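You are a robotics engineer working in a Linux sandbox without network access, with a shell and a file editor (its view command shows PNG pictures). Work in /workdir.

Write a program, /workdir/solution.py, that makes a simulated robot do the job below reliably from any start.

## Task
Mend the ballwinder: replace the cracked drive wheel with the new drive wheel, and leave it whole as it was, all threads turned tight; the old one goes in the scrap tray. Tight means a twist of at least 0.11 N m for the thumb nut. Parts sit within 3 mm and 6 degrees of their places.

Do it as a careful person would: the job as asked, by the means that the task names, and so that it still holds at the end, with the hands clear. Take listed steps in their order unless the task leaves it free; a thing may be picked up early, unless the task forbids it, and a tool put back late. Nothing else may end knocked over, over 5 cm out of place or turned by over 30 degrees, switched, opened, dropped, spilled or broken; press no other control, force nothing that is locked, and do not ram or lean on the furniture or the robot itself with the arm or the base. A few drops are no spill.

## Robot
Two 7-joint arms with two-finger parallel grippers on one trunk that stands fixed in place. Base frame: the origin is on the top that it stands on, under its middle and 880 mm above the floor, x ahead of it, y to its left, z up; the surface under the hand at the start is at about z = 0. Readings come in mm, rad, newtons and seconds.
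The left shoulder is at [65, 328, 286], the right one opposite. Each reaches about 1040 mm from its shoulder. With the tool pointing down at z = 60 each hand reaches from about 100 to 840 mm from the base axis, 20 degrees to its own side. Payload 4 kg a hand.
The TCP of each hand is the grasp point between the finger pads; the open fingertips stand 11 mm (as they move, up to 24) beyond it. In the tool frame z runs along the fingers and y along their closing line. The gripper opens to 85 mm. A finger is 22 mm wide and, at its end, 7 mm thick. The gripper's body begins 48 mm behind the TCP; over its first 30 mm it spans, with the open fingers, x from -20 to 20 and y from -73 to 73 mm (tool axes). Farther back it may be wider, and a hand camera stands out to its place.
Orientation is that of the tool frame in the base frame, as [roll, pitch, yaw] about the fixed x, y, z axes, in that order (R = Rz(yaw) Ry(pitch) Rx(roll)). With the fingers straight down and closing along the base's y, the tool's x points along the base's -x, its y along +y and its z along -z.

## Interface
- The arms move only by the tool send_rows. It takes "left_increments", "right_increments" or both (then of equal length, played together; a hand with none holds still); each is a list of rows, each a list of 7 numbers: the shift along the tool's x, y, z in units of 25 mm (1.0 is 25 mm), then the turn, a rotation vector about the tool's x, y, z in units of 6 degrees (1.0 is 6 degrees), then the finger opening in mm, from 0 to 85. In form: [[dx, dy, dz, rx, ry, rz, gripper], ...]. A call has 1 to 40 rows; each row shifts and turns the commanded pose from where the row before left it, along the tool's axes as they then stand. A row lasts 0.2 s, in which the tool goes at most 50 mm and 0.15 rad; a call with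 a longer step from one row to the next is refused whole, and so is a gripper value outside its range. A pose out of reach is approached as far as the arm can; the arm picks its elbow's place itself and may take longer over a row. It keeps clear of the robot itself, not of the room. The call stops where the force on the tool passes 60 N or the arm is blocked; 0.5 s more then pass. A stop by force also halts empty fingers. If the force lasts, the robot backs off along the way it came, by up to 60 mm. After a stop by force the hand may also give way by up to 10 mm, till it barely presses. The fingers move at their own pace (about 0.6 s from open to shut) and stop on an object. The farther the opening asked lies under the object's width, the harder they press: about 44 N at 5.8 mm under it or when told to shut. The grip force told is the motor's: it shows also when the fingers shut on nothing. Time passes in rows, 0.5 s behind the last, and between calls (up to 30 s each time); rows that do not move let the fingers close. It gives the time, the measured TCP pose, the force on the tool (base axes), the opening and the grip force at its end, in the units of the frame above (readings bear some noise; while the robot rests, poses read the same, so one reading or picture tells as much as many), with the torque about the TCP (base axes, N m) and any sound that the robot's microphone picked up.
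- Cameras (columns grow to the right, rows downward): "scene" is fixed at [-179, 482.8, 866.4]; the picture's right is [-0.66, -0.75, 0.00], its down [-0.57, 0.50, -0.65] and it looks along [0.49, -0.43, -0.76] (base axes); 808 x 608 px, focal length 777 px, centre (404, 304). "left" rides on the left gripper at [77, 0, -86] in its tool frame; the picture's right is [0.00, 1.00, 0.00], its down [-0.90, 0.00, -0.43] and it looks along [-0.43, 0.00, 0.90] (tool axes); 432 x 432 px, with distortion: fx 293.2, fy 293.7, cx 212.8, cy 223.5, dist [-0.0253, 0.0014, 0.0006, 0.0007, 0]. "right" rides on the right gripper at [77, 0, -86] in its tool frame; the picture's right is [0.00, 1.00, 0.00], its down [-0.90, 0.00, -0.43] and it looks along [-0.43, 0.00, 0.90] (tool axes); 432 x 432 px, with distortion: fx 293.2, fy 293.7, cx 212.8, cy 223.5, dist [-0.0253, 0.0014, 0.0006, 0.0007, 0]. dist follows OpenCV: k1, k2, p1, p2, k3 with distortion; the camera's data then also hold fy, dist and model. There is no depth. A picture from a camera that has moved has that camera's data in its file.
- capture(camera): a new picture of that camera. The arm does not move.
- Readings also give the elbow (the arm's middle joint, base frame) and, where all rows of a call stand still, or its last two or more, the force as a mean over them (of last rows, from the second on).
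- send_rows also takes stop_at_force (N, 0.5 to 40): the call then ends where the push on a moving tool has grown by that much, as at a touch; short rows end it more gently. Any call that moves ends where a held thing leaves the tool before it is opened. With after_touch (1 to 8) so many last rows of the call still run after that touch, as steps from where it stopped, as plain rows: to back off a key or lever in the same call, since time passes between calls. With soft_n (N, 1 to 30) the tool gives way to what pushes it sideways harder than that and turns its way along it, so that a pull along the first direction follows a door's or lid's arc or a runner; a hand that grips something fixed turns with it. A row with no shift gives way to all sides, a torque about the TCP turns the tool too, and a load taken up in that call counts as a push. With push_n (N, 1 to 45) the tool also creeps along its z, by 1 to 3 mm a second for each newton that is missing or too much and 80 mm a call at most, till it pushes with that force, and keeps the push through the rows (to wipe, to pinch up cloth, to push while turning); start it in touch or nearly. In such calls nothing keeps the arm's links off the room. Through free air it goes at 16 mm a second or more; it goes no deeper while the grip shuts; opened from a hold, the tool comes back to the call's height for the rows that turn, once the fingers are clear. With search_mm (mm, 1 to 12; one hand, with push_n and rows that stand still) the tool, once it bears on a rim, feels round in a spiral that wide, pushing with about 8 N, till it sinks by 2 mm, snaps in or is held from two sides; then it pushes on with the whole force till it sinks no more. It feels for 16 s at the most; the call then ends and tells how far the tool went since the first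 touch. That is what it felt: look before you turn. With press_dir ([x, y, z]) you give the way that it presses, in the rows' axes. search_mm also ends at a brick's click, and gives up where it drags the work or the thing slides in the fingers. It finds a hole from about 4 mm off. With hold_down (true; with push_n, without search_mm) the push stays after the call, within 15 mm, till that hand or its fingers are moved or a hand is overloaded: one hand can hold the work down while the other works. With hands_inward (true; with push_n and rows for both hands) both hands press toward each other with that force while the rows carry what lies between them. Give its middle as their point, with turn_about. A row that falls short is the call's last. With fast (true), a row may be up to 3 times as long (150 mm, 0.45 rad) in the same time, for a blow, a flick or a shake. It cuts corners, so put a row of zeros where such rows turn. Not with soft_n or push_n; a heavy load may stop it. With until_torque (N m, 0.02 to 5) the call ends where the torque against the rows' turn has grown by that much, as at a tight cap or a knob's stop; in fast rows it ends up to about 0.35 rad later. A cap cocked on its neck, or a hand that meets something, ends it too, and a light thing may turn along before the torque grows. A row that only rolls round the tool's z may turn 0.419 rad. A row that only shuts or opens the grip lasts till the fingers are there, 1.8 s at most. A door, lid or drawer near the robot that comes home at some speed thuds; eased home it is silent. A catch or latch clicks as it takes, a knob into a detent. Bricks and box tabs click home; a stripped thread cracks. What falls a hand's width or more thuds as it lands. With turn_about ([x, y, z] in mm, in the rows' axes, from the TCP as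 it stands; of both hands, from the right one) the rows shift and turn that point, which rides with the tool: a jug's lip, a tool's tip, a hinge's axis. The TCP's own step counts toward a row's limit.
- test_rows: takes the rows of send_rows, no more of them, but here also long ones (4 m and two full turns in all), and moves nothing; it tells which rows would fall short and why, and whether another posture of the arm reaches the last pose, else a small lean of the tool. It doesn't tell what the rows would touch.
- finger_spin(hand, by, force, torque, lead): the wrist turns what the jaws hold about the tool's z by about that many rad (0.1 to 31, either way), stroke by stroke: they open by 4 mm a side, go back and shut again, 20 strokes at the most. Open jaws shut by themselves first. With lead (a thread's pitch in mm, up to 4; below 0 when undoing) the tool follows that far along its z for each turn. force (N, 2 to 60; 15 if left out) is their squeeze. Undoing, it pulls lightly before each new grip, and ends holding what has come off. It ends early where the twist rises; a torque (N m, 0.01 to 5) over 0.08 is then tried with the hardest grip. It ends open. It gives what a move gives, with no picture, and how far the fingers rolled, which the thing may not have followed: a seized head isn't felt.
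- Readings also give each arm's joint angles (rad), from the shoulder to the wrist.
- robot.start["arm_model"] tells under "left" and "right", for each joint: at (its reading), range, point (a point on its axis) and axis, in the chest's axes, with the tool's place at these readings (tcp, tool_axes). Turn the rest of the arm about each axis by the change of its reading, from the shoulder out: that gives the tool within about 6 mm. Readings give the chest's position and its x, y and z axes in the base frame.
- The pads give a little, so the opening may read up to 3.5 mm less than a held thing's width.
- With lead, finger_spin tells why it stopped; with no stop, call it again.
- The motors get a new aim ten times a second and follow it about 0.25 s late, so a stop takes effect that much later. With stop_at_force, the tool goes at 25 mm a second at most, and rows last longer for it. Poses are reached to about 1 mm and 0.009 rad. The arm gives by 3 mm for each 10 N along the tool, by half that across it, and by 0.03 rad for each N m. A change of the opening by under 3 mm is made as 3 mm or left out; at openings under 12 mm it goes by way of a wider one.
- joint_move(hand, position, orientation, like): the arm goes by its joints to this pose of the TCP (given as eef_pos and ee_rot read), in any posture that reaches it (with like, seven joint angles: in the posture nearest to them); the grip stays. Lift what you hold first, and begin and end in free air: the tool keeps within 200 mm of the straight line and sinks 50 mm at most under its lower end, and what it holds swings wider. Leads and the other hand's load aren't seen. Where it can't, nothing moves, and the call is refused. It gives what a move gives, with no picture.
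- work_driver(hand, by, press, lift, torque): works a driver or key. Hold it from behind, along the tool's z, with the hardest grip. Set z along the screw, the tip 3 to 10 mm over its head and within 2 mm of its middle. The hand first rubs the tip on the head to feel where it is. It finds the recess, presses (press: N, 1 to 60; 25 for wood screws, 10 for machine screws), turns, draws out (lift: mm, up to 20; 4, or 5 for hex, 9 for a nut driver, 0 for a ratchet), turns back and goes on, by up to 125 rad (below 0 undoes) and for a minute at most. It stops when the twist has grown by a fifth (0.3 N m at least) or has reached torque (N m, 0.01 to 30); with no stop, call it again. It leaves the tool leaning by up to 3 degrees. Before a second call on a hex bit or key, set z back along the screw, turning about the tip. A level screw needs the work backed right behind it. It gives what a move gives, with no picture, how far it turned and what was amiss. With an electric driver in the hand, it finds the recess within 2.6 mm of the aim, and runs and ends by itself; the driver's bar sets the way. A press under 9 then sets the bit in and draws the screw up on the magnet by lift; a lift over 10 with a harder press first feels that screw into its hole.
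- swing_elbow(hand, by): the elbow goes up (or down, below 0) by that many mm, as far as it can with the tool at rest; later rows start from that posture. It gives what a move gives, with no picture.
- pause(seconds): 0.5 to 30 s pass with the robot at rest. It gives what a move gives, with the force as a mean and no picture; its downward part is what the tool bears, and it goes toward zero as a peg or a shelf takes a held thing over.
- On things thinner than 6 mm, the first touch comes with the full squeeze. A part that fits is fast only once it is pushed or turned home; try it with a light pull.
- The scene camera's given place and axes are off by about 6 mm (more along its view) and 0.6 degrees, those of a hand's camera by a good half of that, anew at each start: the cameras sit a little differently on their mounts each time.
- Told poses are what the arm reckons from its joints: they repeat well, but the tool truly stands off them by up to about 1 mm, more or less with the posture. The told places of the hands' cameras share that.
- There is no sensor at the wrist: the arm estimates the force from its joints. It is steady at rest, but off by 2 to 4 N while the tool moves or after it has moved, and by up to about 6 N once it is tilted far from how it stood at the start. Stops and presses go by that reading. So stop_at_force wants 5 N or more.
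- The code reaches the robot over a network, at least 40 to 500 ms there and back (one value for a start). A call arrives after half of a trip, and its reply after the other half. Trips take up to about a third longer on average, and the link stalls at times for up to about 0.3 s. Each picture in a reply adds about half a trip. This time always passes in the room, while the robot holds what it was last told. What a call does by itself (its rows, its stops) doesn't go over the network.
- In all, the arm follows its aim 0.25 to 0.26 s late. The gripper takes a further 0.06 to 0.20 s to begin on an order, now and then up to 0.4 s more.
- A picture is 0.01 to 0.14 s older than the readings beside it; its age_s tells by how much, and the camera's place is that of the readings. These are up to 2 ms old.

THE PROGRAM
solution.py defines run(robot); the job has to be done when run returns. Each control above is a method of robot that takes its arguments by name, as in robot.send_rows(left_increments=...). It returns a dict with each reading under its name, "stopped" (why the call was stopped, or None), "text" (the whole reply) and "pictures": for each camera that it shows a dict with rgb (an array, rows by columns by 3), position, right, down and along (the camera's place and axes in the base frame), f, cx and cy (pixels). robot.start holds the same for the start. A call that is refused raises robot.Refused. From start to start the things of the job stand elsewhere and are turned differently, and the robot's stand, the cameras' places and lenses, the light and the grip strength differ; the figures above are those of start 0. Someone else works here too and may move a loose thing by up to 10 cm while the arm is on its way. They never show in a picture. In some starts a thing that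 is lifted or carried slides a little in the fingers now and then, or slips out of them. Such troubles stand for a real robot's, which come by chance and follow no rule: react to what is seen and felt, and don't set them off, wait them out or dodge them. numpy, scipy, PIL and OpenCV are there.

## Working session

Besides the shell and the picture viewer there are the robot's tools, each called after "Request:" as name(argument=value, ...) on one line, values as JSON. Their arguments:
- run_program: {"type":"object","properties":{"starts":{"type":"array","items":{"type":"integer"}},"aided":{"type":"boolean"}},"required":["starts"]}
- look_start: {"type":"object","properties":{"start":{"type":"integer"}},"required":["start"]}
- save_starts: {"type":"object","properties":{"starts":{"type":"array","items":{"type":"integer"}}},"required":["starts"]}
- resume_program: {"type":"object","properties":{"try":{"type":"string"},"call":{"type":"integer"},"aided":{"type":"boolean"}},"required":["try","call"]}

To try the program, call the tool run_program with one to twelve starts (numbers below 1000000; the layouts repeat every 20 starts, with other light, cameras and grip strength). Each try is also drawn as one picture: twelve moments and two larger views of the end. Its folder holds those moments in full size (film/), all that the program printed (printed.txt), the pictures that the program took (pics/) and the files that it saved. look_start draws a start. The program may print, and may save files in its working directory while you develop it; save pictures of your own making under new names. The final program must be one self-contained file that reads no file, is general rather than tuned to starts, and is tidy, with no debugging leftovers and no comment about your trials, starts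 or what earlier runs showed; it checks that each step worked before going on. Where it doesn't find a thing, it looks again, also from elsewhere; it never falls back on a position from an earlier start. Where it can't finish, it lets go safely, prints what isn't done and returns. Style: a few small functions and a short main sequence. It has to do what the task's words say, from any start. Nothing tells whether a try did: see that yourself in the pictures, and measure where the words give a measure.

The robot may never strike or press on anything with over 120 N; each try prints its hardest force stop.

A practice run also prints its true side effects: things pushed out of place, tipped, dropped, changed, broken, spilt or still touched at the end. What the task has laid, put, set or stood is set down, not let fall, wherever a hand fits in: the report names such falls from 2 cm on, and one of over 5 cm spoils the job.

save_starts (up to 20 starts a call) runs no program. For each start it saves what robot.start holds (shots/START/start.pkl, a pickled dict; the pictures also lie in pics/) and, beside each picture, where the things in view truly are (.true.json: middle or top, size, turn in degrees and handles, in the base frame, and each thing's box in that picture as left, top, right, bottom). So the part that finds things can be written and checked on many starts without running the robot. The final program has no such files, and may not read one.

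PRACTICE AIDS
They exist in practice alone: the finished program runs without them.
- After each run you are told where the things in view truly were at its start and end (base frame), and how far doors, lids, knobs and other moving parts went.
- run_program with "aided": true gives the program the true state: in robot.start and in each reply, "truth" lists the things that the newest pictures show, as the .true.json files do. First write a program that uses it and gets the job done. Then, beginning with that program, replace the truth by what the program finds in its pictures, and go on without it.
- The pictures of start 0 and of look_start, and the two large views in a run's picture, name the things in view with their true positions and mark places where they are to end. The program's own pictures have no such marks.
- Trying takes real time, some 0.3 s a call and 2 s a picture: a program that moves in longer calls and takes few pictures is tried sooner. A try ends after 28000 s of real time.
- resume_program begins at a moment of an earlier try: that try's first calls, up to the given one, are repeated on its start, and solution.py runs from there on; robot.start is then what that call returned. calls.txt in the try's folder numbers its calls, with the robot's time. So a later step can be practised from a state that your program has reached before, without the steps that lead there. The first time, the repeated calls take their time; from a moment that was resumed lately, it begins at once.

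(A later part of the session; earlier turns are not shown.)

Request:
run_program(starts=[312,313,314,315,316,317,318,319,320,321,322,323])

```text
start 312: the program ran to its end; ended at 600 s after 395 calls; force stops 0; side effects: none; picture: runs/030_start312/film.png
truly, at the start (base frame, mm): drive wheel middle [357.0, 353.0, 25.0], turned -36.0 degrees; winder bridge middle [254.0, 68.0, 69.0], turned -90.0 degrees; winder crank middle [246.0, 14.0, 99.0], turned -120.0 degrees; winder cone middle [254.0, 107.0, 119.0], turned -90.0 degrees; thumb nut middle [254.0, 30.0, 99.0], turned -90.0 degrees; cracked drive wheel middle [254.0, 30.0, 51.0], turned -90.0 degrees; scrap tray top [360.0, -255.0, 16.0], turned -90.0 degrees; paste dauber middle [500.0, 320.0, 30.0], turned 90.0 degrees; leaflet middle [597.0, -68.0, 133.0], turned -91.0 degrees; paste pot middle [510.0, 400.0, 15.0], turned -90.0 degrees; scrap tray middle [360.0, -255.0, 25.0], turned -90.0 degrees; ballwinder base middle [254.0, 65.0, 71.0], turned -90.0 degrees; winder repair board middle [320.0, 65.0, 6.0], turned -90.0 degrees; card embosser crank middle [790.0, 288.0, 115.0], turned to 0.0 degrees (shut 0.0, open 360.0); pattern weight middle [620.0, 470.0, 23.0], turned 90.0 degrees; card embosser roller middle [790.0, 150.0, 66.0], turned to 0.0 degrees (shut 0.0, open 360.0)
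truly, at the end (base frame, mm): drive wheel middle [254.0, 29.0, 51.0], turned -95.0 degrees; winder bridge middle [254.0, 69.0, 69.0], turned -91.0 degrees; winder crank middle [246.0, 14.0, 99.0], turned -120.0 degrees; winder cone middle [254.0, 107.0, 119.0], turned -88.0 degrees; thumb nut middle [254.0, 30.0, 99.0], turned 91.0 degrees; cracked drive wheel middle [361.0, -255.0, 29.0], turned -138.0 degrees; scrap tray top [360.0, -255.0, 16.0], turned -90.0 degrees; ballwinder base middle [254.0, 65.0, 71.0], turned -90.0 degrees; winder repair board middle [320.0, 65.0, 6.0], turned -90.0 degrees; paste pot middle [510.0, 400.0, 15.0], turned -90.0 degrees; paste dauber middle [500.0, 320.0, 30.0], turned 90.0 degrees; scrap tray middle [360.0, -255.0, 25.0], turned -90.0 degrees; leaflet middle [597.0, -68.0, 133.0], turned -91.0 degrees; pattern weight middle [620.0, 470.0, 23.0], turned 90.0 degrees; ink pad middle [299.0, 710.0, 8.0], turned -90.0 degrees; repair ticket middle [430.0, 710.0, 1.0], turned -90.0 degrees
truly, parts that move: card embosser crank turns from 0 (shut) to 360 (open) degrees: 0 at the start, 0 to 0 on the way, 0 at the end; card embosser roller turns from 0 (shut) to 360 (open) degrees: 0 at the start, 0 to 0 on the way, 0 at the end; card embosser lower roller turns from 0 (shut) to 360 (open) degrees: 0 at the start, 0 to 0 on the way, 0 at the end
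The new wheel is in, the winder is whole and the cracked wheel lies in the scrap tray.

start 313: the program ran to its end; ended at 650 s after 368 calls; force stops 0; side effects: none; picture: runs/030_start313/film.png
truly, at the start (base frame, mm): drive wheel middle [324.0, 327.0, 25.0], turned 38.0 degrees; winder bridge middle [254.0, 68.0, 69.0], turned -90.0 degrees; winder crank middle [246.0, 14.0, 99.0], turned -120.0 degrees; winder cone middle [254.0, 107.0, 119.0], turned -90.0 degrees; thumb nut middle [254.0, 30.0, 99.0], turned -90.0 degrees; cracked drive wheel middle [254.0, 30.0, 51.0], turned -90.0 degrees; scrap tray top [360.0, -255.0, 16.0], turned -90.0 degrees; leaflet middle [580.0, -78.0, 133.0], turned -90.0 degrees; scrap tray middle [360.0, -255.0, 25.0], turned -90.0 degrees; paste dauber middle [500.0, 320.0, 30.0], turned 90.0 degrees; winder repair board middle [320.0, 65.0, 6.0], turned -90.0 degrees; paste pot middle [510.0, 400.0, 15.0], turned -90.0 degrees; ballwinder base middle [254.0, 65.0, 71.0], turned -90.0 degrees; yellow t-shirt middle [589.0, -388.0, 38.0], its own corners (two of the hem, then the upper outer ends) [[507.0, -396.0, 6.0], [573.0, -383.0, 6.0], [637.0, -486.0, 6.0], [531.0, -320.0, 6.0]], the middle of its top edge [669.0, -409.0, 6.0], 19% lying open; sewing basket middle [580.0, -402.0, 45.0], turned -90.0 degrees; card embosser crank middle [790.0, 288.0, 115.0], turned to 0.0 degrees (shut 0.0, open 360.0)
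truly, at the end (base frame, mm): drive wheel middle [254.0, 30.0, 51.0], turned -20.0 degrees; winder bridge middle [254.0, 68.0, 69.0], turned -90.0 degrees; winder crank middle [246.0, 14.0, 99.0], turned -119.0 degrees; winder cone middle [254.0, 106.0, 119.0], turned -86.0 degrees; thumb nut middle [254.0, 30.0, 99.0], turned 58.0 degrees; cracked drive wheel middle [360.0, -255.0, 29.0], turned -138.0 degrees; ballwinder base middle [254.0, 65.0, 71.0], turned -90.0 degrees; winder repair board middle [320.0, 65.0, 6.0], turned -90.0 degrees; paste pot middle [510.0, 400.0, 15.0], turned -90.0 degrees; leaflet middle [580.0, -78.0, 133.0], turned -90.0 degrees; scrap tray middle [360.0, -255.0, 25.0], turned -90.0 degrees; ink pad middle [300.0, 710.0, 8.0], turned -90.0 degrees; repair ticket middle [430.0, 710.0, 1.0], turned -90.0 degrees; pattern weight middle [620.0, 550.0, 23.0], turned 90.0 degrees; pattern weight middle [620.0, 630.0, 23.0], turned 90.0 degrees
truly, parts that move: card embosser crank turns from 0 (shut) to 360 (open) degrees: 0 at the start, 0 to 0 on the way, 0 at the end; card embosser roller turns from 0 (shut) to 360 (open) degrees: 0 at the start, 0 to 0 on the way, 0 at the end; card embosser lower roller turns from 0 (shut) to 360 (open) degrees: 0 at the start, 0 to 0 on the way, 0 at the end
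The new wheel is in, the winder is whole and the cracked wheel lies in the scrap tray.

start 314: the program ran to its end; ended at 592 s after 362 calls; force stops 0; side effects: none; picture: runs/030_start314/film.png
truly, at the start (base frame, mm): drive wheel middle [354.0, 433.0, 25.0], turned 93.0 degrees; winder bridge middle [254.0, 118.0, 69.0], turned -90.0 degrees; winder crank middle [246.0, 64.0, 99.0], turned -120.0 degrees; winder cone middle [254.0, 157.0, 119.0], turned -90.0 degrees; thumb nut middle [254.0, 80.0, 99.0], turned -90.0 degrees; cracked drive wheel middle [254.0, 80.0, 51.0], turned -90.0 degrees; scrap tray top [360.0, -205.0, 16.0], turned -90.0 degrees; leaflet middle [580.0, -28.0, 133.0], turned -90.0 degrees; paste dauber middle [500.0, 370.0, 30.0], turned 90.0 degrees; paste pot middle [510.0, 450.0, 15.0], turned -90.0 degrees; winder repair board middle [320.0, 115.0, 6.0], turned -90.0 degrees; ballwinder base middle [254.0, 115.0, 71.0], turned -90.0 degrees; scrap tray middle [360.0, -205.0, 25.0], turned -90.0 degrees; pattern weight middle [620.0, 520.0, 23.0], turned 90.0 degrees; pattern weight middle [620.0, 600.0, 23.0], turned 90.0 degrees; pattern weight middle [620.0, 680.0, 23.0], turned 90.0 degrees
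truly, at the end (base frame, mm): drive wheel middle [254.0, 80.0, 51.0], turned 23.0 degrees; winder bridge middle [254.0, 119.0, 69.0], turned -90.0 degrees; winder crank middle [246.0, 64.0, 99.0], turned -120.0 degrees; winder cone middle [254.0, 157.0, 119.0], turned -85.0 degrees; thumb nut middle [254.0, 80.0, 99.0], turned 77.0 degrees; cracked drive wheel middle [361.0, -204.0, 29.0], turned -132.0 degrees; ballwinder base middle [254.0, 115.0, 71.0], turned -90.0 degrees; winder repair board middle [320.0, 115.0, 6.0], turned -90.0 degrees; paste dauber middle [500.0, 370.0, 30.0], turned 90.0 degrees; paste pot middle [510.0, 450.0, 15.0], turned -90.0 degrees; scrap tray middle [360.0, -205.0, 25.0], turned -90.0 degrees; leaflet middle [580.0, -28.0, 133.0], turned -90.0 degrees; pattern weight middle [620.0, 520.0, 23.0], turned 90.0 degrees; pattern weight middle [620.0, 600.0, 23.0], turned 90.0 degrees; ink pad middle [299.0, 760.0, 8.0], turned -90.0 degrees
truly, parts that move: card embosser pressure lever turns from -40 (shut) to 10 (open) degrees: -40 at the start, -40 to -40 on the way, -40 at the end; card embosser lower roller turns from 0 (shut) to 360 (open) degrees: 0 at the start, 0 to 0 on the way, 0 at the end; card embosser roller turns from 0 (shut) to 360 (open) degrees: 0 at the start, 0 to 0 on the way, 0 at the end; card embosser crank turns from 0 (shut) to 360 (open) degrees: 0 at the start, 0 to 0 on the way, 0 at the end
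The new wheel is in, the winder is whole and the cracked wheel lies in the scrap tray.

start 315: the program ran to its end; ended at 609 s after 371 calls; force stops 0; side effects: none; picture: runs/030_start315/film.png
truly, at the start (base frame, mm): drive wheel middle [348.0, 329.0, 25.0], turned -72.0 degrees; winder bridge middle [254.0, 68.0, 69.0], turned -90.0 degrees; winder crank middle [246.0, 14.0, 99.0], turned -120.0 degrees; winder cone middle [254.0, 107.0, 119.0], turned -90.0 degrees; thumb nut middle [254.0, 30.0, 99.0], turned -90.0 degrees; cracked drive wheel middle [254.0, 30.0, 51.0], turned -90.0 degrees; scrap tray top [360.0, -255.0, 16.0], turned -90.0 degrees; leaflet middle [595.0, -73.0, 133.0], turned -92.0 degrees; paste dauber middle [500.0, 320.0, 30.0], turned 90.0 degrees; scrap tray middle [360.0, -255.0, 25.0], turned -90.0 degrees; ballwinder base middle [254.0, 65.0, 71.0], turned -90.0 degrees; winder repair board middle [320.0, 65.0, 6.0], turned -90.0 degrees; paste pot middle [510.0, 400.0, 15.0], turned -90.0 degrees
truly, at the end (base frame, mm): drive wheel middle [254.0, 30.0, 51.0], turned -128.0 degrees; winder bridge middle [254.0, 69.0, 69.0], turned -90.0 degrees; winder crank middle [245.0, 14.0, 99.0], turned -120.0 degrees; winder cone middle [254.0, 107.0, 119.0], turned -91.0 degrees; thumb nut middle [254.0, 30.0, 99.0], turned 81.0 degrees; cracked drive wheel middle [360.0, -255.0, 29.0], turned -138.0 degrees; ballwinder base middle [254.0, 65.0, 71.0], turned -90.0 degrees; winder repair board middle [320.0, 65.0, 6.0], turned -90.0 degrees; paste pot middle [510.0, 400.0, 15.0], turned -90.0 degrees; paste dauber middle [500.0, 320.0, 30.0], turned 90.0 degrees; scrap tray middle [360.0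, -255.0, 25.0], turned -90.0 degrees; leaflet middle [595.0, -73.0, 133.0], turned -92.0 degrees; pattern weight middle [620.0, 470.0, 23.0], turned 90.0 degrees; ink pad middle [300.0, 710.0, 8.0], turned -90.0 degrees; pattern weight middle [620.0, 550.0, 23.0], turned 90.0 degrees; pattern weight middle [620.0, 630.0, 23.0], turned 90.0 degrees
truly, parts that move: card embosser roller turns from 0 (shut) to 360 (open) degrees: 0 at the start, 0 to 0 on the way, 0 at the end; card embosser roller yoke slides from 0 (shut) to 4 (open) mm: 0 at the start, 0 to 0 on the way, 0 at the end; card embosser lower roller turns from 0 (shut) to 360 (open) degrees: 0 at the start, 0 to 0 on the way, 0 at the end
The new wheel is in, the winder is whole and the cracked wheel lies in the scrap tray.

start 316: the program ran to its end; ended at 399 s after 144 calls; force stops 0; side effects: none; picture: runs/030_start316/film.png
truly, at the start (base frame, mm): drive wheel middle [330.0, 335.0, 25.0], turned -131.0 degrees; winder bridge middle [254.0, 68.0, 69.0], turned -90.0 degrees; winder crank middle [246.0, 14.0, 99.0], turned -120.0 degrees; winder cone middle [254.0, 107.0, 119.0], turned -90.0 degrees; thumb nut middle [254.0, 30.0, 99.0], turned -90.0 degrees; cracked drive wheel middle [254.0, 30.0, 51.0], turned -90.0 degrees; scrap tray top [360.0, -255.0, 16.0], turned -90.0 degrees; leaflet middle [602.0, -70.0, 133.0], turned -91.0 degrees; paste dauber middle [500.0, 320.0, 30.0], turned 90.0 degrees; ballwinder base middle [254.0, 65.0, 71.0], turned -90.0 degrees; winder repair board middle [320.0, 65.0, 6.0], turned -90.0 degrees; scrap tray middle [360.0, -255.0, 25.0], turned -90.0 degrees; paste pot middle [510.0, 400.0, 15.0], turned -90.0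 degrees
truly, at the end (base frame, mm): drive wheel middle [330.0, 335.0, 25.0], turned -131.0 degrees; winder bridge middle [316.0, 105.0, 37.0], turned -65.0 degrees; winder crank middle [398.0, 14.0, 37.0], turned -91.0 degrees; winder cone middle [398.0, -115.0, 57.0], turned -86.0 degrees; thumb nut middle [398.0, -53.0, 24.0], turned 67.0 degrees; cracked drive wheel middle [254.0, 30.0, 51.0], turned -88.0 degrees; scrap tray top [360.0, -255.0, 16.0], turned -90.0 degrees; winder repair board middle [320.0, 65.0, 6.0], turned -90.0 degrees; leaflet middle [602.0, -70.0, 133.0], turned -91.0 degrees; ballwinder base middle [254.0, 65.0, 71.0], turned -90.0 degrees; paste dauber middle [500.0, 320.0, 30.0], turned 90.0 degrees; paste pot middle [510.0, 400.0, 15.0], turned -90.0 degrees; card embosser roller yoke middle [790.0, 150.0, 91.0], slid to 0.0 (shut 0.0, open 4.0); ink pad middle [299.0, 710.0, 8.0], turned -90.0 degrees; card embosser roller middle [790.0, 150.0, 66.0], turned to 0.0 degrees (shut 0.0, open 360.0); pattern weight middle [620.0, 470.0, 23.0], turned 90.0 degrees
truly, parts that move: packing table top center drawer slides from 0 (shut) to 288 (open) mm: 0 at the start, 0 to 0 on the way, 0 at the end; card embosser roller turns from 0 (shut) to 360 (open) degrees: 0 at the start, 0 to 0 on the way, 0 at the end; card embosser roller yoke slides from 0 (shut) to 4 (open) mm: 0 at the start, 0 to 0 on the way, 0 at the end; card embosser lower roller turns from 0 (shut) to 360 (open) degrees: 0 at the start, 0 to 0 on the way, 0 at the end
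Once more: the right hand did not get where it was sent.
Stopped: the bridge is nowhere to be seen. Not done: take_off (bridge), scrap (cracked wheel), mount (new wheel), mount (bridge), mount (cone), mount (crank), fit_nut (thumb nut).

start 317: the program ran to its end; ended at 1265 s after 430 calls; force stops 0; side effects: none; picture: runs/030_start317/film.png
truly, at the start (base frame, mm): drive wheel middle [357.0, 321.0, 25.0], turned 150.0 degrees; winder bridge middle [254.0, 68.0, 69.0], turned -90.0 degrees; winder crank middle [246.0, 14.0, 99.0], turned -120.0 degrees; winder cone middle [254.0, 107.0, 119.0], turned -90.0 degrees; thumb nut middle [254.0, 30.0, 99.0], turned -90.0 degrees; cracked drive wheel middle [254.0, 30.0, 51.0], turned -90.0 degrees; scrap tray top [360.0, -255.0, 16.0], turned -90.0 degrees; leaflet middle [580.0, -78.0, 133.0], turned -90.0 degrees; paste dauber middle [500.0, 320.0, 30.0], turned 90.0 degrees; paste pot middle [510.0, 400.0, 15.0], turned -90.0 degrees; card embosser pressure lever middle [827.0, 32.0, 116.0], turned to -40.0 degrees (shut -40.0, open 10.0); scrap tray middle [360.0, -255.0, 25.0], turned -90.0 degrees; pattern weight middle [620.0, 470.0, 23.0], turned 90.0 degrees; card embosser crank middle [790.0, 288.0, 115.0], turned to 0.0 degrees (shut 0.0, open 360.0); winder repair board middle [320.0, 65.0, 6.0], turned -90.0 degrees; pattern weight middle [620.0, 550.0, 23.0], turned 90.0 degrees
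truly, at the end (base frame, mm): drive wheel middle [254.0, 30.0, 51.0], turned 89.0 degrees; winder bridge middle [254.0, 69.0, 69.0], turned -90.0 degrees; winder crank middle [415.0, 29.0, 37.0], turned -56.0 degrees; winder cone middle [410.0, -21.0, 32.0], turned -128.0 degrees; thumb nut middle [397.0, -54.0, 24.0], turned 74.0 degrees; cracked drive wheel middle [360.0, -256.0, 29.0], turned -139.0 degrees; scrap tray top [360.0, -255.0, 16.0], turned -90.0 degrees; leaflet middle [580.0, -78.0, 133.0], turned -90.0 degrees; winder repair board middle [320.0, 65.0, 6.0], turned -90.0 degrees; ballwinder base middle [254.0, 65.0, 71.0], turned -90.0 degrees; scrap tray middle [360.0, -255.0, 25.0], turned -90.0 degrees; paste pot middle [510.0, 400.0, 15.0], turned -90.0 degrees; paste dauber middle [500.0, 320.0, 30.0], turned 90.0 degrees; pattern weight middle [620.0, 470.0, 23.0], turned 90.0 degrees; card embosser roller yoke middle [790.0, 150.0, 91.0], slid to 0.0 (shut 0.0, open 4.0); card embosser pressure lever middle [827.0, 32.0, 116.0], turned to -40.0 degrees (shut -40.0, open 10.0)
truly, parts that move: card embosser pressure lever turns from -40 (shut) to 10 (open) degrees: -40 at the start, -40 to -40 on the way, -40 at the end; card embosser crank turns from 0 (shut) to 360 (open) degrees: 0 at the start, 0 to 0 on the way, 0 at the end; card embosser roller yoke slides from 0 (shut) to 4 (open) mm: 0 at the start, 0 to 0 on the way, 0 at the end; button press lever turns from -55 (shut) to -5 (open) degrees: -55 at the start, -55 to -55 on the way, -55 at the end; card embosser roller turns from 0 (shut) to 360 (open) degrees: 0 at the start, 0 to 0 on the way, 0 at the end; card embosser lower roller turns from 0 (shut) to 360 (open) degrees: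 0 at the start, 0 to 0 on the way, 0 at the end
Once more: the crank did not come to stand where it should.
Once more: the right hand did not get where it was sent.
Once more: the right hand did not get where it was sent.
Once more: the right hand did not get where it was sent.
Once more: the new wheel was not where it had been.
Once more: the cone does not go down onto its seat.
Once more: the right hand did not get where it was sent.
Once more: the fingers met something on their way down to the cone.
Once more: the fingers met something on their way down to the cone.
Once more: the fingers met something on their way down to the cone.
Once more: the fingers met something on their way down to the cone.
Once more: the fingers met something on their way down to the cone.
Once more: the fingers met something on their way down to the cone.
Once more: the fingers met something on their way down to the cone.
Once more: the fingers met something on their way down to the cone.
Stopped: that step failed again and again. Not done: mount (cone), mount (crank), fit_nut (thumb nut).

start 318: the program ran to its end; ended at 664 s after 372 calls; force stops 0; side effects: none; picture: runs/030_start318/film.png
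truly, at the start (base frame, mm): drive wheel middle [290.0, 306.0, 25.0], turned -70.0 degrees; winder bridge middle [254.0, 68.0, 69.0], turned -90.0 degrees; winder crank middle [246.0, 14.0, 99.0], turned -120.0 degrees; winder cone middle [254.0, 107.0, 119.0], turned -90.0 degrees; thumb nut middle [254.0, 30.0, 99.0], turned -90.0 degrees; cracked drive wheel middle [254.0, 30.0, 51.0], turned -90.0 degrees; scrap tray top [360.0, -255.0, 16.0], turned -90.0 degrees; paste dauber middle [500.0, 320.0, 30.0], turned 90.0 degrees; leaflet middle [580.0, -78.0, 133.0], turned -90.0 degrees; winder repair board middle [320.0, 65.0, 6.0], turned -90.0 degrees; ballwinder base middle [254.0, 65.0, 71.0], turned -90.0 degrees; paste pot middle [510.0, 400.0, 15.0], turned -90.0 degrees; scrap tray middle [360.0, -255.0, 25.0], turned -90.0 degrees; card embosser crank middle [790.0, 288.0, 115.0], turned to 0.0 degrees (shut 0.0, open 360.0); pattern weight middle [620.0, 470.0, 23.0], turned 90.0 degrees; card embosser roller yoke middle [790.0, 150.0, 91.0], slid to 0.0 (shut 0.0, open 4.0)
truly, at the end (base frame, mm): drive wheel middle [254.0, 30.0, 51.0], turned -121.0 degrees; winder bridge middle [254.0, 69.0, 69.0], turned -91.0 degrees; winder crank middle [246.0, 14.0, 99.0], turned -120.0 degrees; winder cone middle [254.0, 107.0, 119.0], turned -87.0 degrees; thumb nut middle [254.0, 30.0, 99.0], turned 64.0 degrees; cracked drive wheel middle [360.0, -255.0, 29.0], turned -139.0 degrees; scrap tray top [360.0, -255.0, 16.0], turned -90.0 degrees; ballwinder base middle [254.0, 65.0, 71.0], turned -90.0 degrees; winder repair board middle [320.0, 65.0, 6.0], turned -90.0 degrees; paste pot middle [510.0, 400.0, 15.0], turned -90.0 degrees; paste dauber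 middle [500.0, 320.0, 30.0], turned 90.0 degrees; scrap tray middle [360.0, -255.0, 25.0], turned -90.0 degrees; leaflet middle [580.0, -78.0, 133.0], turned -90.0 degrees; pattern weight middle [620.0, 470.0, 23.0], turned 90.0 degrees
truly, parts that move: card embosser crank turns from 0 (shut) to 360 (open) degrees: 0 at the start, 0 to 0 on the way, 0 at the end; card embosser roller yoke slides from 0 (shut) to 4 (open) mm: 0 at the start, 0 to 0 on the way, 0 at the end; card embosser roller turns from 0 (shut) to 360 (open) degrees: 0 at the start, 0 to 0 on the way, 0 at the end; card embosser lower roller turns from 0 (shut) to 360 (open) degrees: 0 at the start, 0 to 0 on the way, 0 at the end
The new wheel is in, the winder is whole and the cracked wheel lies in the scrap tray.

start 319: the program ran to its end; ended at 717 s after 374 calls; force stops 0; side effects: none; picture: runs/030_start319/film.png
truly, at the start (base frame, mm): drive wheel middle [275.0, 293.0, 25.0], turned 153.0 degrees; winder bridge middle [254.0, 68.0, 69.0], turned -90.0 degrees; winder crank middle [246.0, 14.0, 99.0], turned -120.0 degrees; winder cone middle [254.0, 107.0, 119.0], turned -90.0 degrees; thumb nut middle [254.0, 30.0, 99.0], turned -90.0 degrees; cracked drive wheel middle [254.0, 30.0, 51.0], turned -90.0 degrees; scrap tray top [360.0, -255.0, 16.0], turned -90.0 degrees; leaflet middle [580.0, -78.0, 133.0], turned -90.0 degrees; paste dauber middle [500.0, 320.0, 30.0], turned 90.0 degrees; ballwinder base middle [254.0, 65.0, 71.0], turned -90.0 degrees; winder repair board middle [320.0, 65.0, 6.0], turned -90.0 degrees; scrap tray middle [360.0, -255.0, 25.0], turned -90.0 degrees; paste pot middle [510.0, 400.0, 15.0], turned -90.0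 degrees; card embosser crank middle [790.0, 288.0, 115.0], turned to 0.0 degrees (shut 0.0, open 360.0); pattern weight middle [620.0, 470.0, 23.0], turned 90.0 degrees
truly, at the end (base frame, mm): drive wheel middle [254.0, 30.0, 51.0], turned 103.0 degrees; winder bridge middle [254.0, 69.0, 69.0], turned -90.0 degrees; winder crank middle [245.0, 14.0, 99.0], turned -120.0 degrees; winder cone middle [254.0, 107.0, 119.0], turned -86.0 degrees; thumb nut middle [254.0, 30.0, 99.0], turned 81.0 degrees; cracked drive wheel middle [361.0, -256.0, 29.0], turned -138.0 degrees; scrap tray top [360.0, -255.0, 16.0], turned -90.0 degrees; ballwinder base middle [254.0, 65.0, 71.0], turned -90.0 degrees; winder repair board middle [320.0, 65.0, 6.0], turned -90.0 degrees; paste pot middle [510.0, 400.0, 15.0], turned -90.0 degrees; paste dauber middle [500.0, 320.0, 30.0], turned 90.0 degrees; leaflet middle [580.0, -78.0, 133.0], turned -90.0 degrees; scrap tray middle [360.0, -255.0, 25.0], turned -90.0 degrees; ink pad middle [300.0, 710.0, 8.0], turned -90.0 degrees; pattern weight middle [620.0, 470.0, 23.0], turned 90.0 degrees; repair ticket middle [430.0, 710.0, 1.0], turned -90.0 degrees
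truly, parts that move: card embosser crank turns from 0 (shut) to 360 (open) degrees: 0 at the start, 0 to 0 on the way, 0 at the end; card embosser roller turns from 0 (shut) to 360 (open) degrees: 0 at the start, 0 to 0 on the way, 0 at the end; card embosser lower roller turns from 0 (shut) to 360 (open) degrees: 0 at the start, 0 to 0 on the way, 0 at the end
The new wheel is in, the winder is whole and the cracked wheel lies in the scrap tray.

start 320: the program ran to its end; ended at 554 s after 367 calls; force stops 0; side effects: none; picture: runs/030_start320/film.png
truly, at the start (base frame, mm): drive wheel middle [307.0, 340.0, 25.0], turned -8.0 degrees; winder bridge middle [254.0, 118.0, 69.0], turned -90.0 degrees; winder crank middle [246.0, 64.0, 99.0], turned -120.0 degrees; winder cone middle [254.0, 157.0, 119.0], turned -90.0 degrees; thumb nut middle [254.0, 80.0, 99.0], turned -90.0 degrees; cracked drive wheel middle [254.0, 80.0, 51.0], turned -90.0 degrees; scrap tray top [360.0, -205.0, 16.0], turned -90.0 degrees; leaflet middle [580.0, -28.0, 133.0], turned -90.0 degrees; paste dauber middle [500.0, 370.0, 30.0], turned 90.0 degrees; ballwinder base middle [254.0, 115.0, 71.0], turned -90.0 degrees; winder repair board middle [320.0, 115.0, 6.0], turned -90.0 degrees; scrap tray middle [360.0, -205.0, 25.0], turned -90.0 degrees; paste pot middle [510.0, 450.0, 15.0], turned -90.0 degrees
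truly, at the end (base frame, mm): drive wheel middle [254.0, 80.0, 51.0], turned -62.0 degrees; winder bridge middle [254.0, 119.0, 69.0], turned -91.0 degrees; winder crank middle [246.0, 64.0, 99.0], turned -120.0 degrees; winder cone middle [254.0, 157.0, 119.0], turned -90.0 degrees; thumb nut middle [254.0, 80.0, 99.0], turned 72.0 degrees; cracked drive wheel middle [360.0, -205.0, 29.0], turned -132.0 degrees; ballwinder base middle [254.0, 115.0, 71.0], turned -90.0 degrees; winder repair board middle [320.0, 115.0, 6.0], turned -90.0 degrees; paste dauber middle [500.0, 370.0, 30.0], turned 90.0 degrees; paste pot middle [510.0, 450.0, 15.0], turned -90.0 degrees; leaflet middle [580.0, -28.0, 133.0], turned -90.0 degrees; scrap tray middle [360.0, -205.0, 25.0], turned -90.0 degrees
truly, parts that move: card embosser roller turns from 0 (shut) to 360 (open) degrees: 0 at the start, 0 to 0 on the way, 0 at the end; card embosser roller yoke slides from 0 (shut) to 4 (open) mm: 0 at the start, 0 to 0 on the way, 0 at the end; card embosser lower roller turns from 0 (shut) to 360 (open) degrees: 0 at the start, 0 to 0 on the way, 0 at the end; card embosser pressure lever turns from -40 (shut) to 10 (open) degrees: -40 at the start, -40 to -40 on the way, -40 at the end
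The new wheel is in, the winder is whole and the cracked wheel lies in the scrap tray.

start 321: the program ran to its end; ended at 719 s after 373 calls; force stops 0; side effects: none; picture: runs/030_start321/film.png
truly, at the start (base frame, mm): drive wheel middle [266.0, 378.0, 25.0], turned 161.0 degrees; winder bridge middle [204.0, 168.0, 69.0], turned -90.0 degrees; winder crank middle [196.0, 114.0, 99.0], turned -120.0 degrees; winder cone middle [204.0, 207.0, 119.0], turned -90.0 degrees; thumb nut middle [204.0, 130.0, 99.0], turned -90.0 degrees; cracked drive wheel middle [204.0, 130.0, 51.0], turned -90.0 degrees; scrap tray top [310.0, -155.0, 16.0], turned -90.0 degrees; leaflet middle [536.0, 30.0, 133.0], turned -88.0 degrees; paste dauber middle [450.0, 420.0, 30.0], turned 90.0 degrees; paste pot middle [460.0, 500.0, 15.0], turned -90.0 degrees; scrap tray middle [310.0, -155.0, 25.0], turned -90.0 degrees; winder repair board middle [270.0, 165.0, 6.0], turned -90.0 degrees; ballwinder base middle [204.0, 165.0, 71.0], turned -90.0 degrees; pattern weight middle [570.0, 570.0, 23.0], turned 90.0 degrees; pattern weight middle [570.0, 650.0, 23.0], turned 90.0 degrees; yellow t-shirt middle [539.0, -287.0, 38.0], its own corners (two of the hem, then the upper outer ends) [[458.0, -296.0, 6.0], [523.0, -282.0, 6.0], [587.0, -386.0, 6.0], [481.0, -220.0, 6.0]], the middle of its top edge [619.0, -309.0, 6.0], 19% lying open
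truly, at the end (base frame, mm): drive wheel middle [204.0, 130.0, 51.0], turned 94.0 degrees; winder bridge middle [204.0, 169.0, 69.0], turned -90.0 degrees; winder crank middle [195.0, 114.0, 99.0], turned -121.0 degrees; winder cone middle [204.0, 207.0, 119.0], turned -89.0 degrees; thumb nut middle [204.0, 130.0, 99.0], turned 65.0 degrees; cracked drive wheel middle [311.0, -155.0, 29.0], turned -127.0 degrees; scrap tray top [310.0, -155.0, 16.0], turned -90.0 degrees; ballwinder base middle [204.0, 165.0, 71.0], turned -90.0 degrees; winder repair board middle [270.0, 165.0, 6.0], turned -90.0 degrees; paste pot middle [460.0, 500.0, 15.0], turned -90.0 degrees; scrap tray middle [310.0, -155.0, 25.0], turned -90.0 degrees; leaflet middle [536.0, 30.0, 133.0], turned -88.0 degrees; pattern weight middle [570.0, 650.0, 23.0], turned 90.0 degrees
truly, parts that move: card embosser pressure lever turns from -40 (shut) to 10 (open) degrees: -40 at the start, -40 to -40 on the way, -40 at the end; card embosser roller turns from 0 (shut) to 360 (open) degrees: 0 at the start, 0 to 0 on the way, 0 at the end; card embosser lower roller turns from 0 (shut) to 360 (open) degrees: 0 at the start, 0 to 0 on the way, 0 at the end; card embosser crank turns from 0 (shut) to 360 (open) degrees: 0 at the start, 0 to 0 on the way, 0 at the end
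The new wheel is in, the winder is whole and the cracked wheel lies in the scrap tray.

start 322: the program ran to its end; ended at 725 s after 423 calls; force stops 0; side effects: none; picture: runs/030_start322/film.png
truly, at the start (base frame, mm): drive wheel middle [348.0, 255.0, 25.0], turned -34.0 degrees; winder bridge middle [254.0, -32.0, 69.0], turned -90.0 degrees; winder crank middle [246.0, -86.0, 99.0], turned -120.0 degrees; winder cone middle [254.0, 7.0, 119.0], turned -90.0 degrees; thumb nut middle [254.0, -70.0, 99.0], turned -90.0 degrees; cracked drive wheel middle [254.0, -70.0, 51.0], turned -90.0 degrees; scrap tray top [360.0, -355.0, 16.0], turned -90.0 degrees; paste dauber middle [500.0, 220.0, 30.0], turned 90.0 degrees; paste pot middle [510.0, 300.0, 15.0], turned -90.0 degrees; leaflet middle [580.0, -178.0, 133.0], turned -90.0 degrees; scrap tray middle [360.0, -355.0, 25.0], turned -90.0 degrees; winder repair board middle [320.0, -35.0, 6.0], turned -90.0 degrees; ballwinder base middle [254.0, -35.0, 71.0], turned -90.0 degrees; card embosser crank middle [790.0, 188.0, 115.0], turned to 0.0 degrees (shut 0.0, open 360.0); pattern weight middle [620.0, 370.0, 23.0], turned 90.0 degrees; card embosser roller yoke middle [790.0, 50.0, 91.0], slid to 0.0 (shut 0.0, open 4.0)
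truly, at the end (base frame, mm): drive wheel middle [254.0, -70.0, 51.0], turned -84.0 degrees; winder bridge middle [254.0, -31.0, 69.0], turned -90.0 degrees; winder crank middle [245.0, -86.0, 99.0], turned -120.0 degrees; winder cone middle [254.0, 6.0, 119.0], turned -89.0 degrees; thumb nut middle [254.0, -70.0, 99.0], turned 83.0 degrees; cracked drive wheel middle [360.0, -355.0, 29.0], turned -148.0 degrees; scrap tray top [360.0, -355.0, 16.0], turned -90.0 degrees; ballwinder base middle [254.0, -35.0, 71.0], turned -90.0 degrees; winder repair board middle [320.0, -35.0, 6.0], turned -90.0 degrees; ink pad middle [300.0, 610.0, 8.0], turned -90.0 degrees; repair ticket middle [430.0, 610.0, 1.0], turned -90.0 degrees; paste pot middle [510.0, 300.0, 15.0], turned -90.0 degrees; leaflet middle [580.0, -178.0, 133.0], turned -90.0 degrees; scrap tray middle [360.0, -355.0, 25.0], turned -90.0 degrees; gummed tape dispenser lever middle [155.0, 772.0, 186.0], turned to -0.0 degrees (shut 0.0, open 65.0); rubber stamp middle [120.0, 610.0, 39.0], turned -90.0 degrees
truly, parts that move: card embosser crank turns from 0 (shut) to 360 (open) degrees: 0 at the start, 0 to 0 on the way, 0 at the end; card embosser roller yoke slides from 0 (shut) to 4 (open) mm: 0 at the start, 0 to 0 on the way, 0 at the end; gummed tape dispenser lever turns from 0 (shut) to 65 (open) degrees: -0 at the start, -0 to -0 on the way, -0 at the end; packing table top center drawer slides from 0 (shut) to 288 (open) mm: 0 at the start, 0 to 0 on the way, 0 at the end
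Once more: the thumb nut is not between the fingers.
The new wheel is in, the winder is whole and the cracked wheel lies in the scrap tray.

start 323: the program ran to its end; ended at 540 s after 365 calls; force stops 0; side effects: none; picture: runs/030_start323/film.png
truly, at the start (base frame, mm): drive wheel middle [275.0, 257.0, 25.0], turned -153.0 degrees; winder bridge middle [254.0, 18.0, 69.0], turned -90.0 degrees; winder crank middle [246.0, -36.0, 99.0], turned -120.0 degrees; winder cone middle [254.0, 57.0, 119.0], turned -90.0 degrees; thumb nut middle [254.0, -20.0, 99.0], turned -90.0 degrees; cracked drive wheel middle [254.0, -20.0, 51.0], turned -90.0 degrees; scrap tray top [360.0, -305.0, 16.0], turned -90.0 degrees; leaflet middle [580.0, -128.0, 133.0], turned -90.0 degrees; scrap tray middle [360.0, -305.0, 25.0], turned -90.0 degrees; yellow t-shirt middle [589.0, -437.0, 38.0], its own corners (two of the hem, then the upper outer ends) [[508.0, -446.0, 6.0], [573.0, -432.0, 6.0], [638.0, -536.0, 6.0], [532.0, -370.0, 6.0]], the middle of its top edge [669.0, -459.0, 6.0], 19% lying open; sewing basket middle [580.0, -452.0, 45.0], turned -90.0 degrees; ballwinder base middle [254.0, 15.0, 71.0], turned -90.0 degrees; winder repair board middle [320.0, 15.0, 6.0], turned -90.0 degrees; button press lever middle [842.0, -400.0, 302.0], turned to -55.0 degrees (shut -55.0, open -5.0); button press ram middle [790.0, -400.0, 111.0], slid to -0.0 (shut 0.0, open 44.0); paste dauber middle [500.0, 270.0, 30.0], turned 90.0 degrees
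truly, at the end (base frame, mm): drive wheel middle [254.0, -20.0, 51.0], turned 165.0 degrees; winder bridge middle [254.0, 18.0, 69.0], turned -90.0 degrees; winder crank middle [246.0, -36.0, 99.0], turned -120.0 degrees; winder cone middle [254.0, 57.0, 119.0], turned -92.0 degrees; thumb nut middle [254.0, -20.0, 99.0], turned 68.0 degrees; cracked drive wheel middle [361.0, -305.0, 29.0], turned -144.0 degrees; scrap tray top [360.0, -305.0, 16.0], turned -90.0 degrees; ballwinder base middle [254.0, 15.0, 71.0], turned -90.0 degrees; winder repair board middle [320.0, 15.0, 6.0], turned -90.0 degrees; paste pot middle [510.0, 350.0, 15.0], turned -90.0 degrees; paste dauber middle [500.0, 270.0, 30.0], turned 90.0 degrees; scrap tray middle [360.0, -305.0, 25.0], turned -90.0 degrees; leaflet middle [580.0, -128.0, 133.0], turned -90.0 degrees
truly, parts that move: button press lever turns from -55 (shut) to -5 (open) degrees: -55 at the start, -55 to -55 on the way, -55 at the end; button press ram slides from 0 (shut) to 44 (open) mm: -0 at the start, -0 to -0 on the way, -0 at the end; card embosser roller turns from 0 (shut) to 360 (open) degrees: 0 at the start, 0 to 0 on the way, 0 at the end; card embosser roller yoke slides from 0 (shut) to 4 (open) mm: 0 at the start, 0 to 0 on the way, 0 at the end; card embosser lower roller turns from 0 (shut) to 360 (open) degrees: 0 at the start, 0 to 0 on the way, 0 at the end
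The new wheel is in, the winder is whole and the cracked wheel lies in the scrap tray.
```

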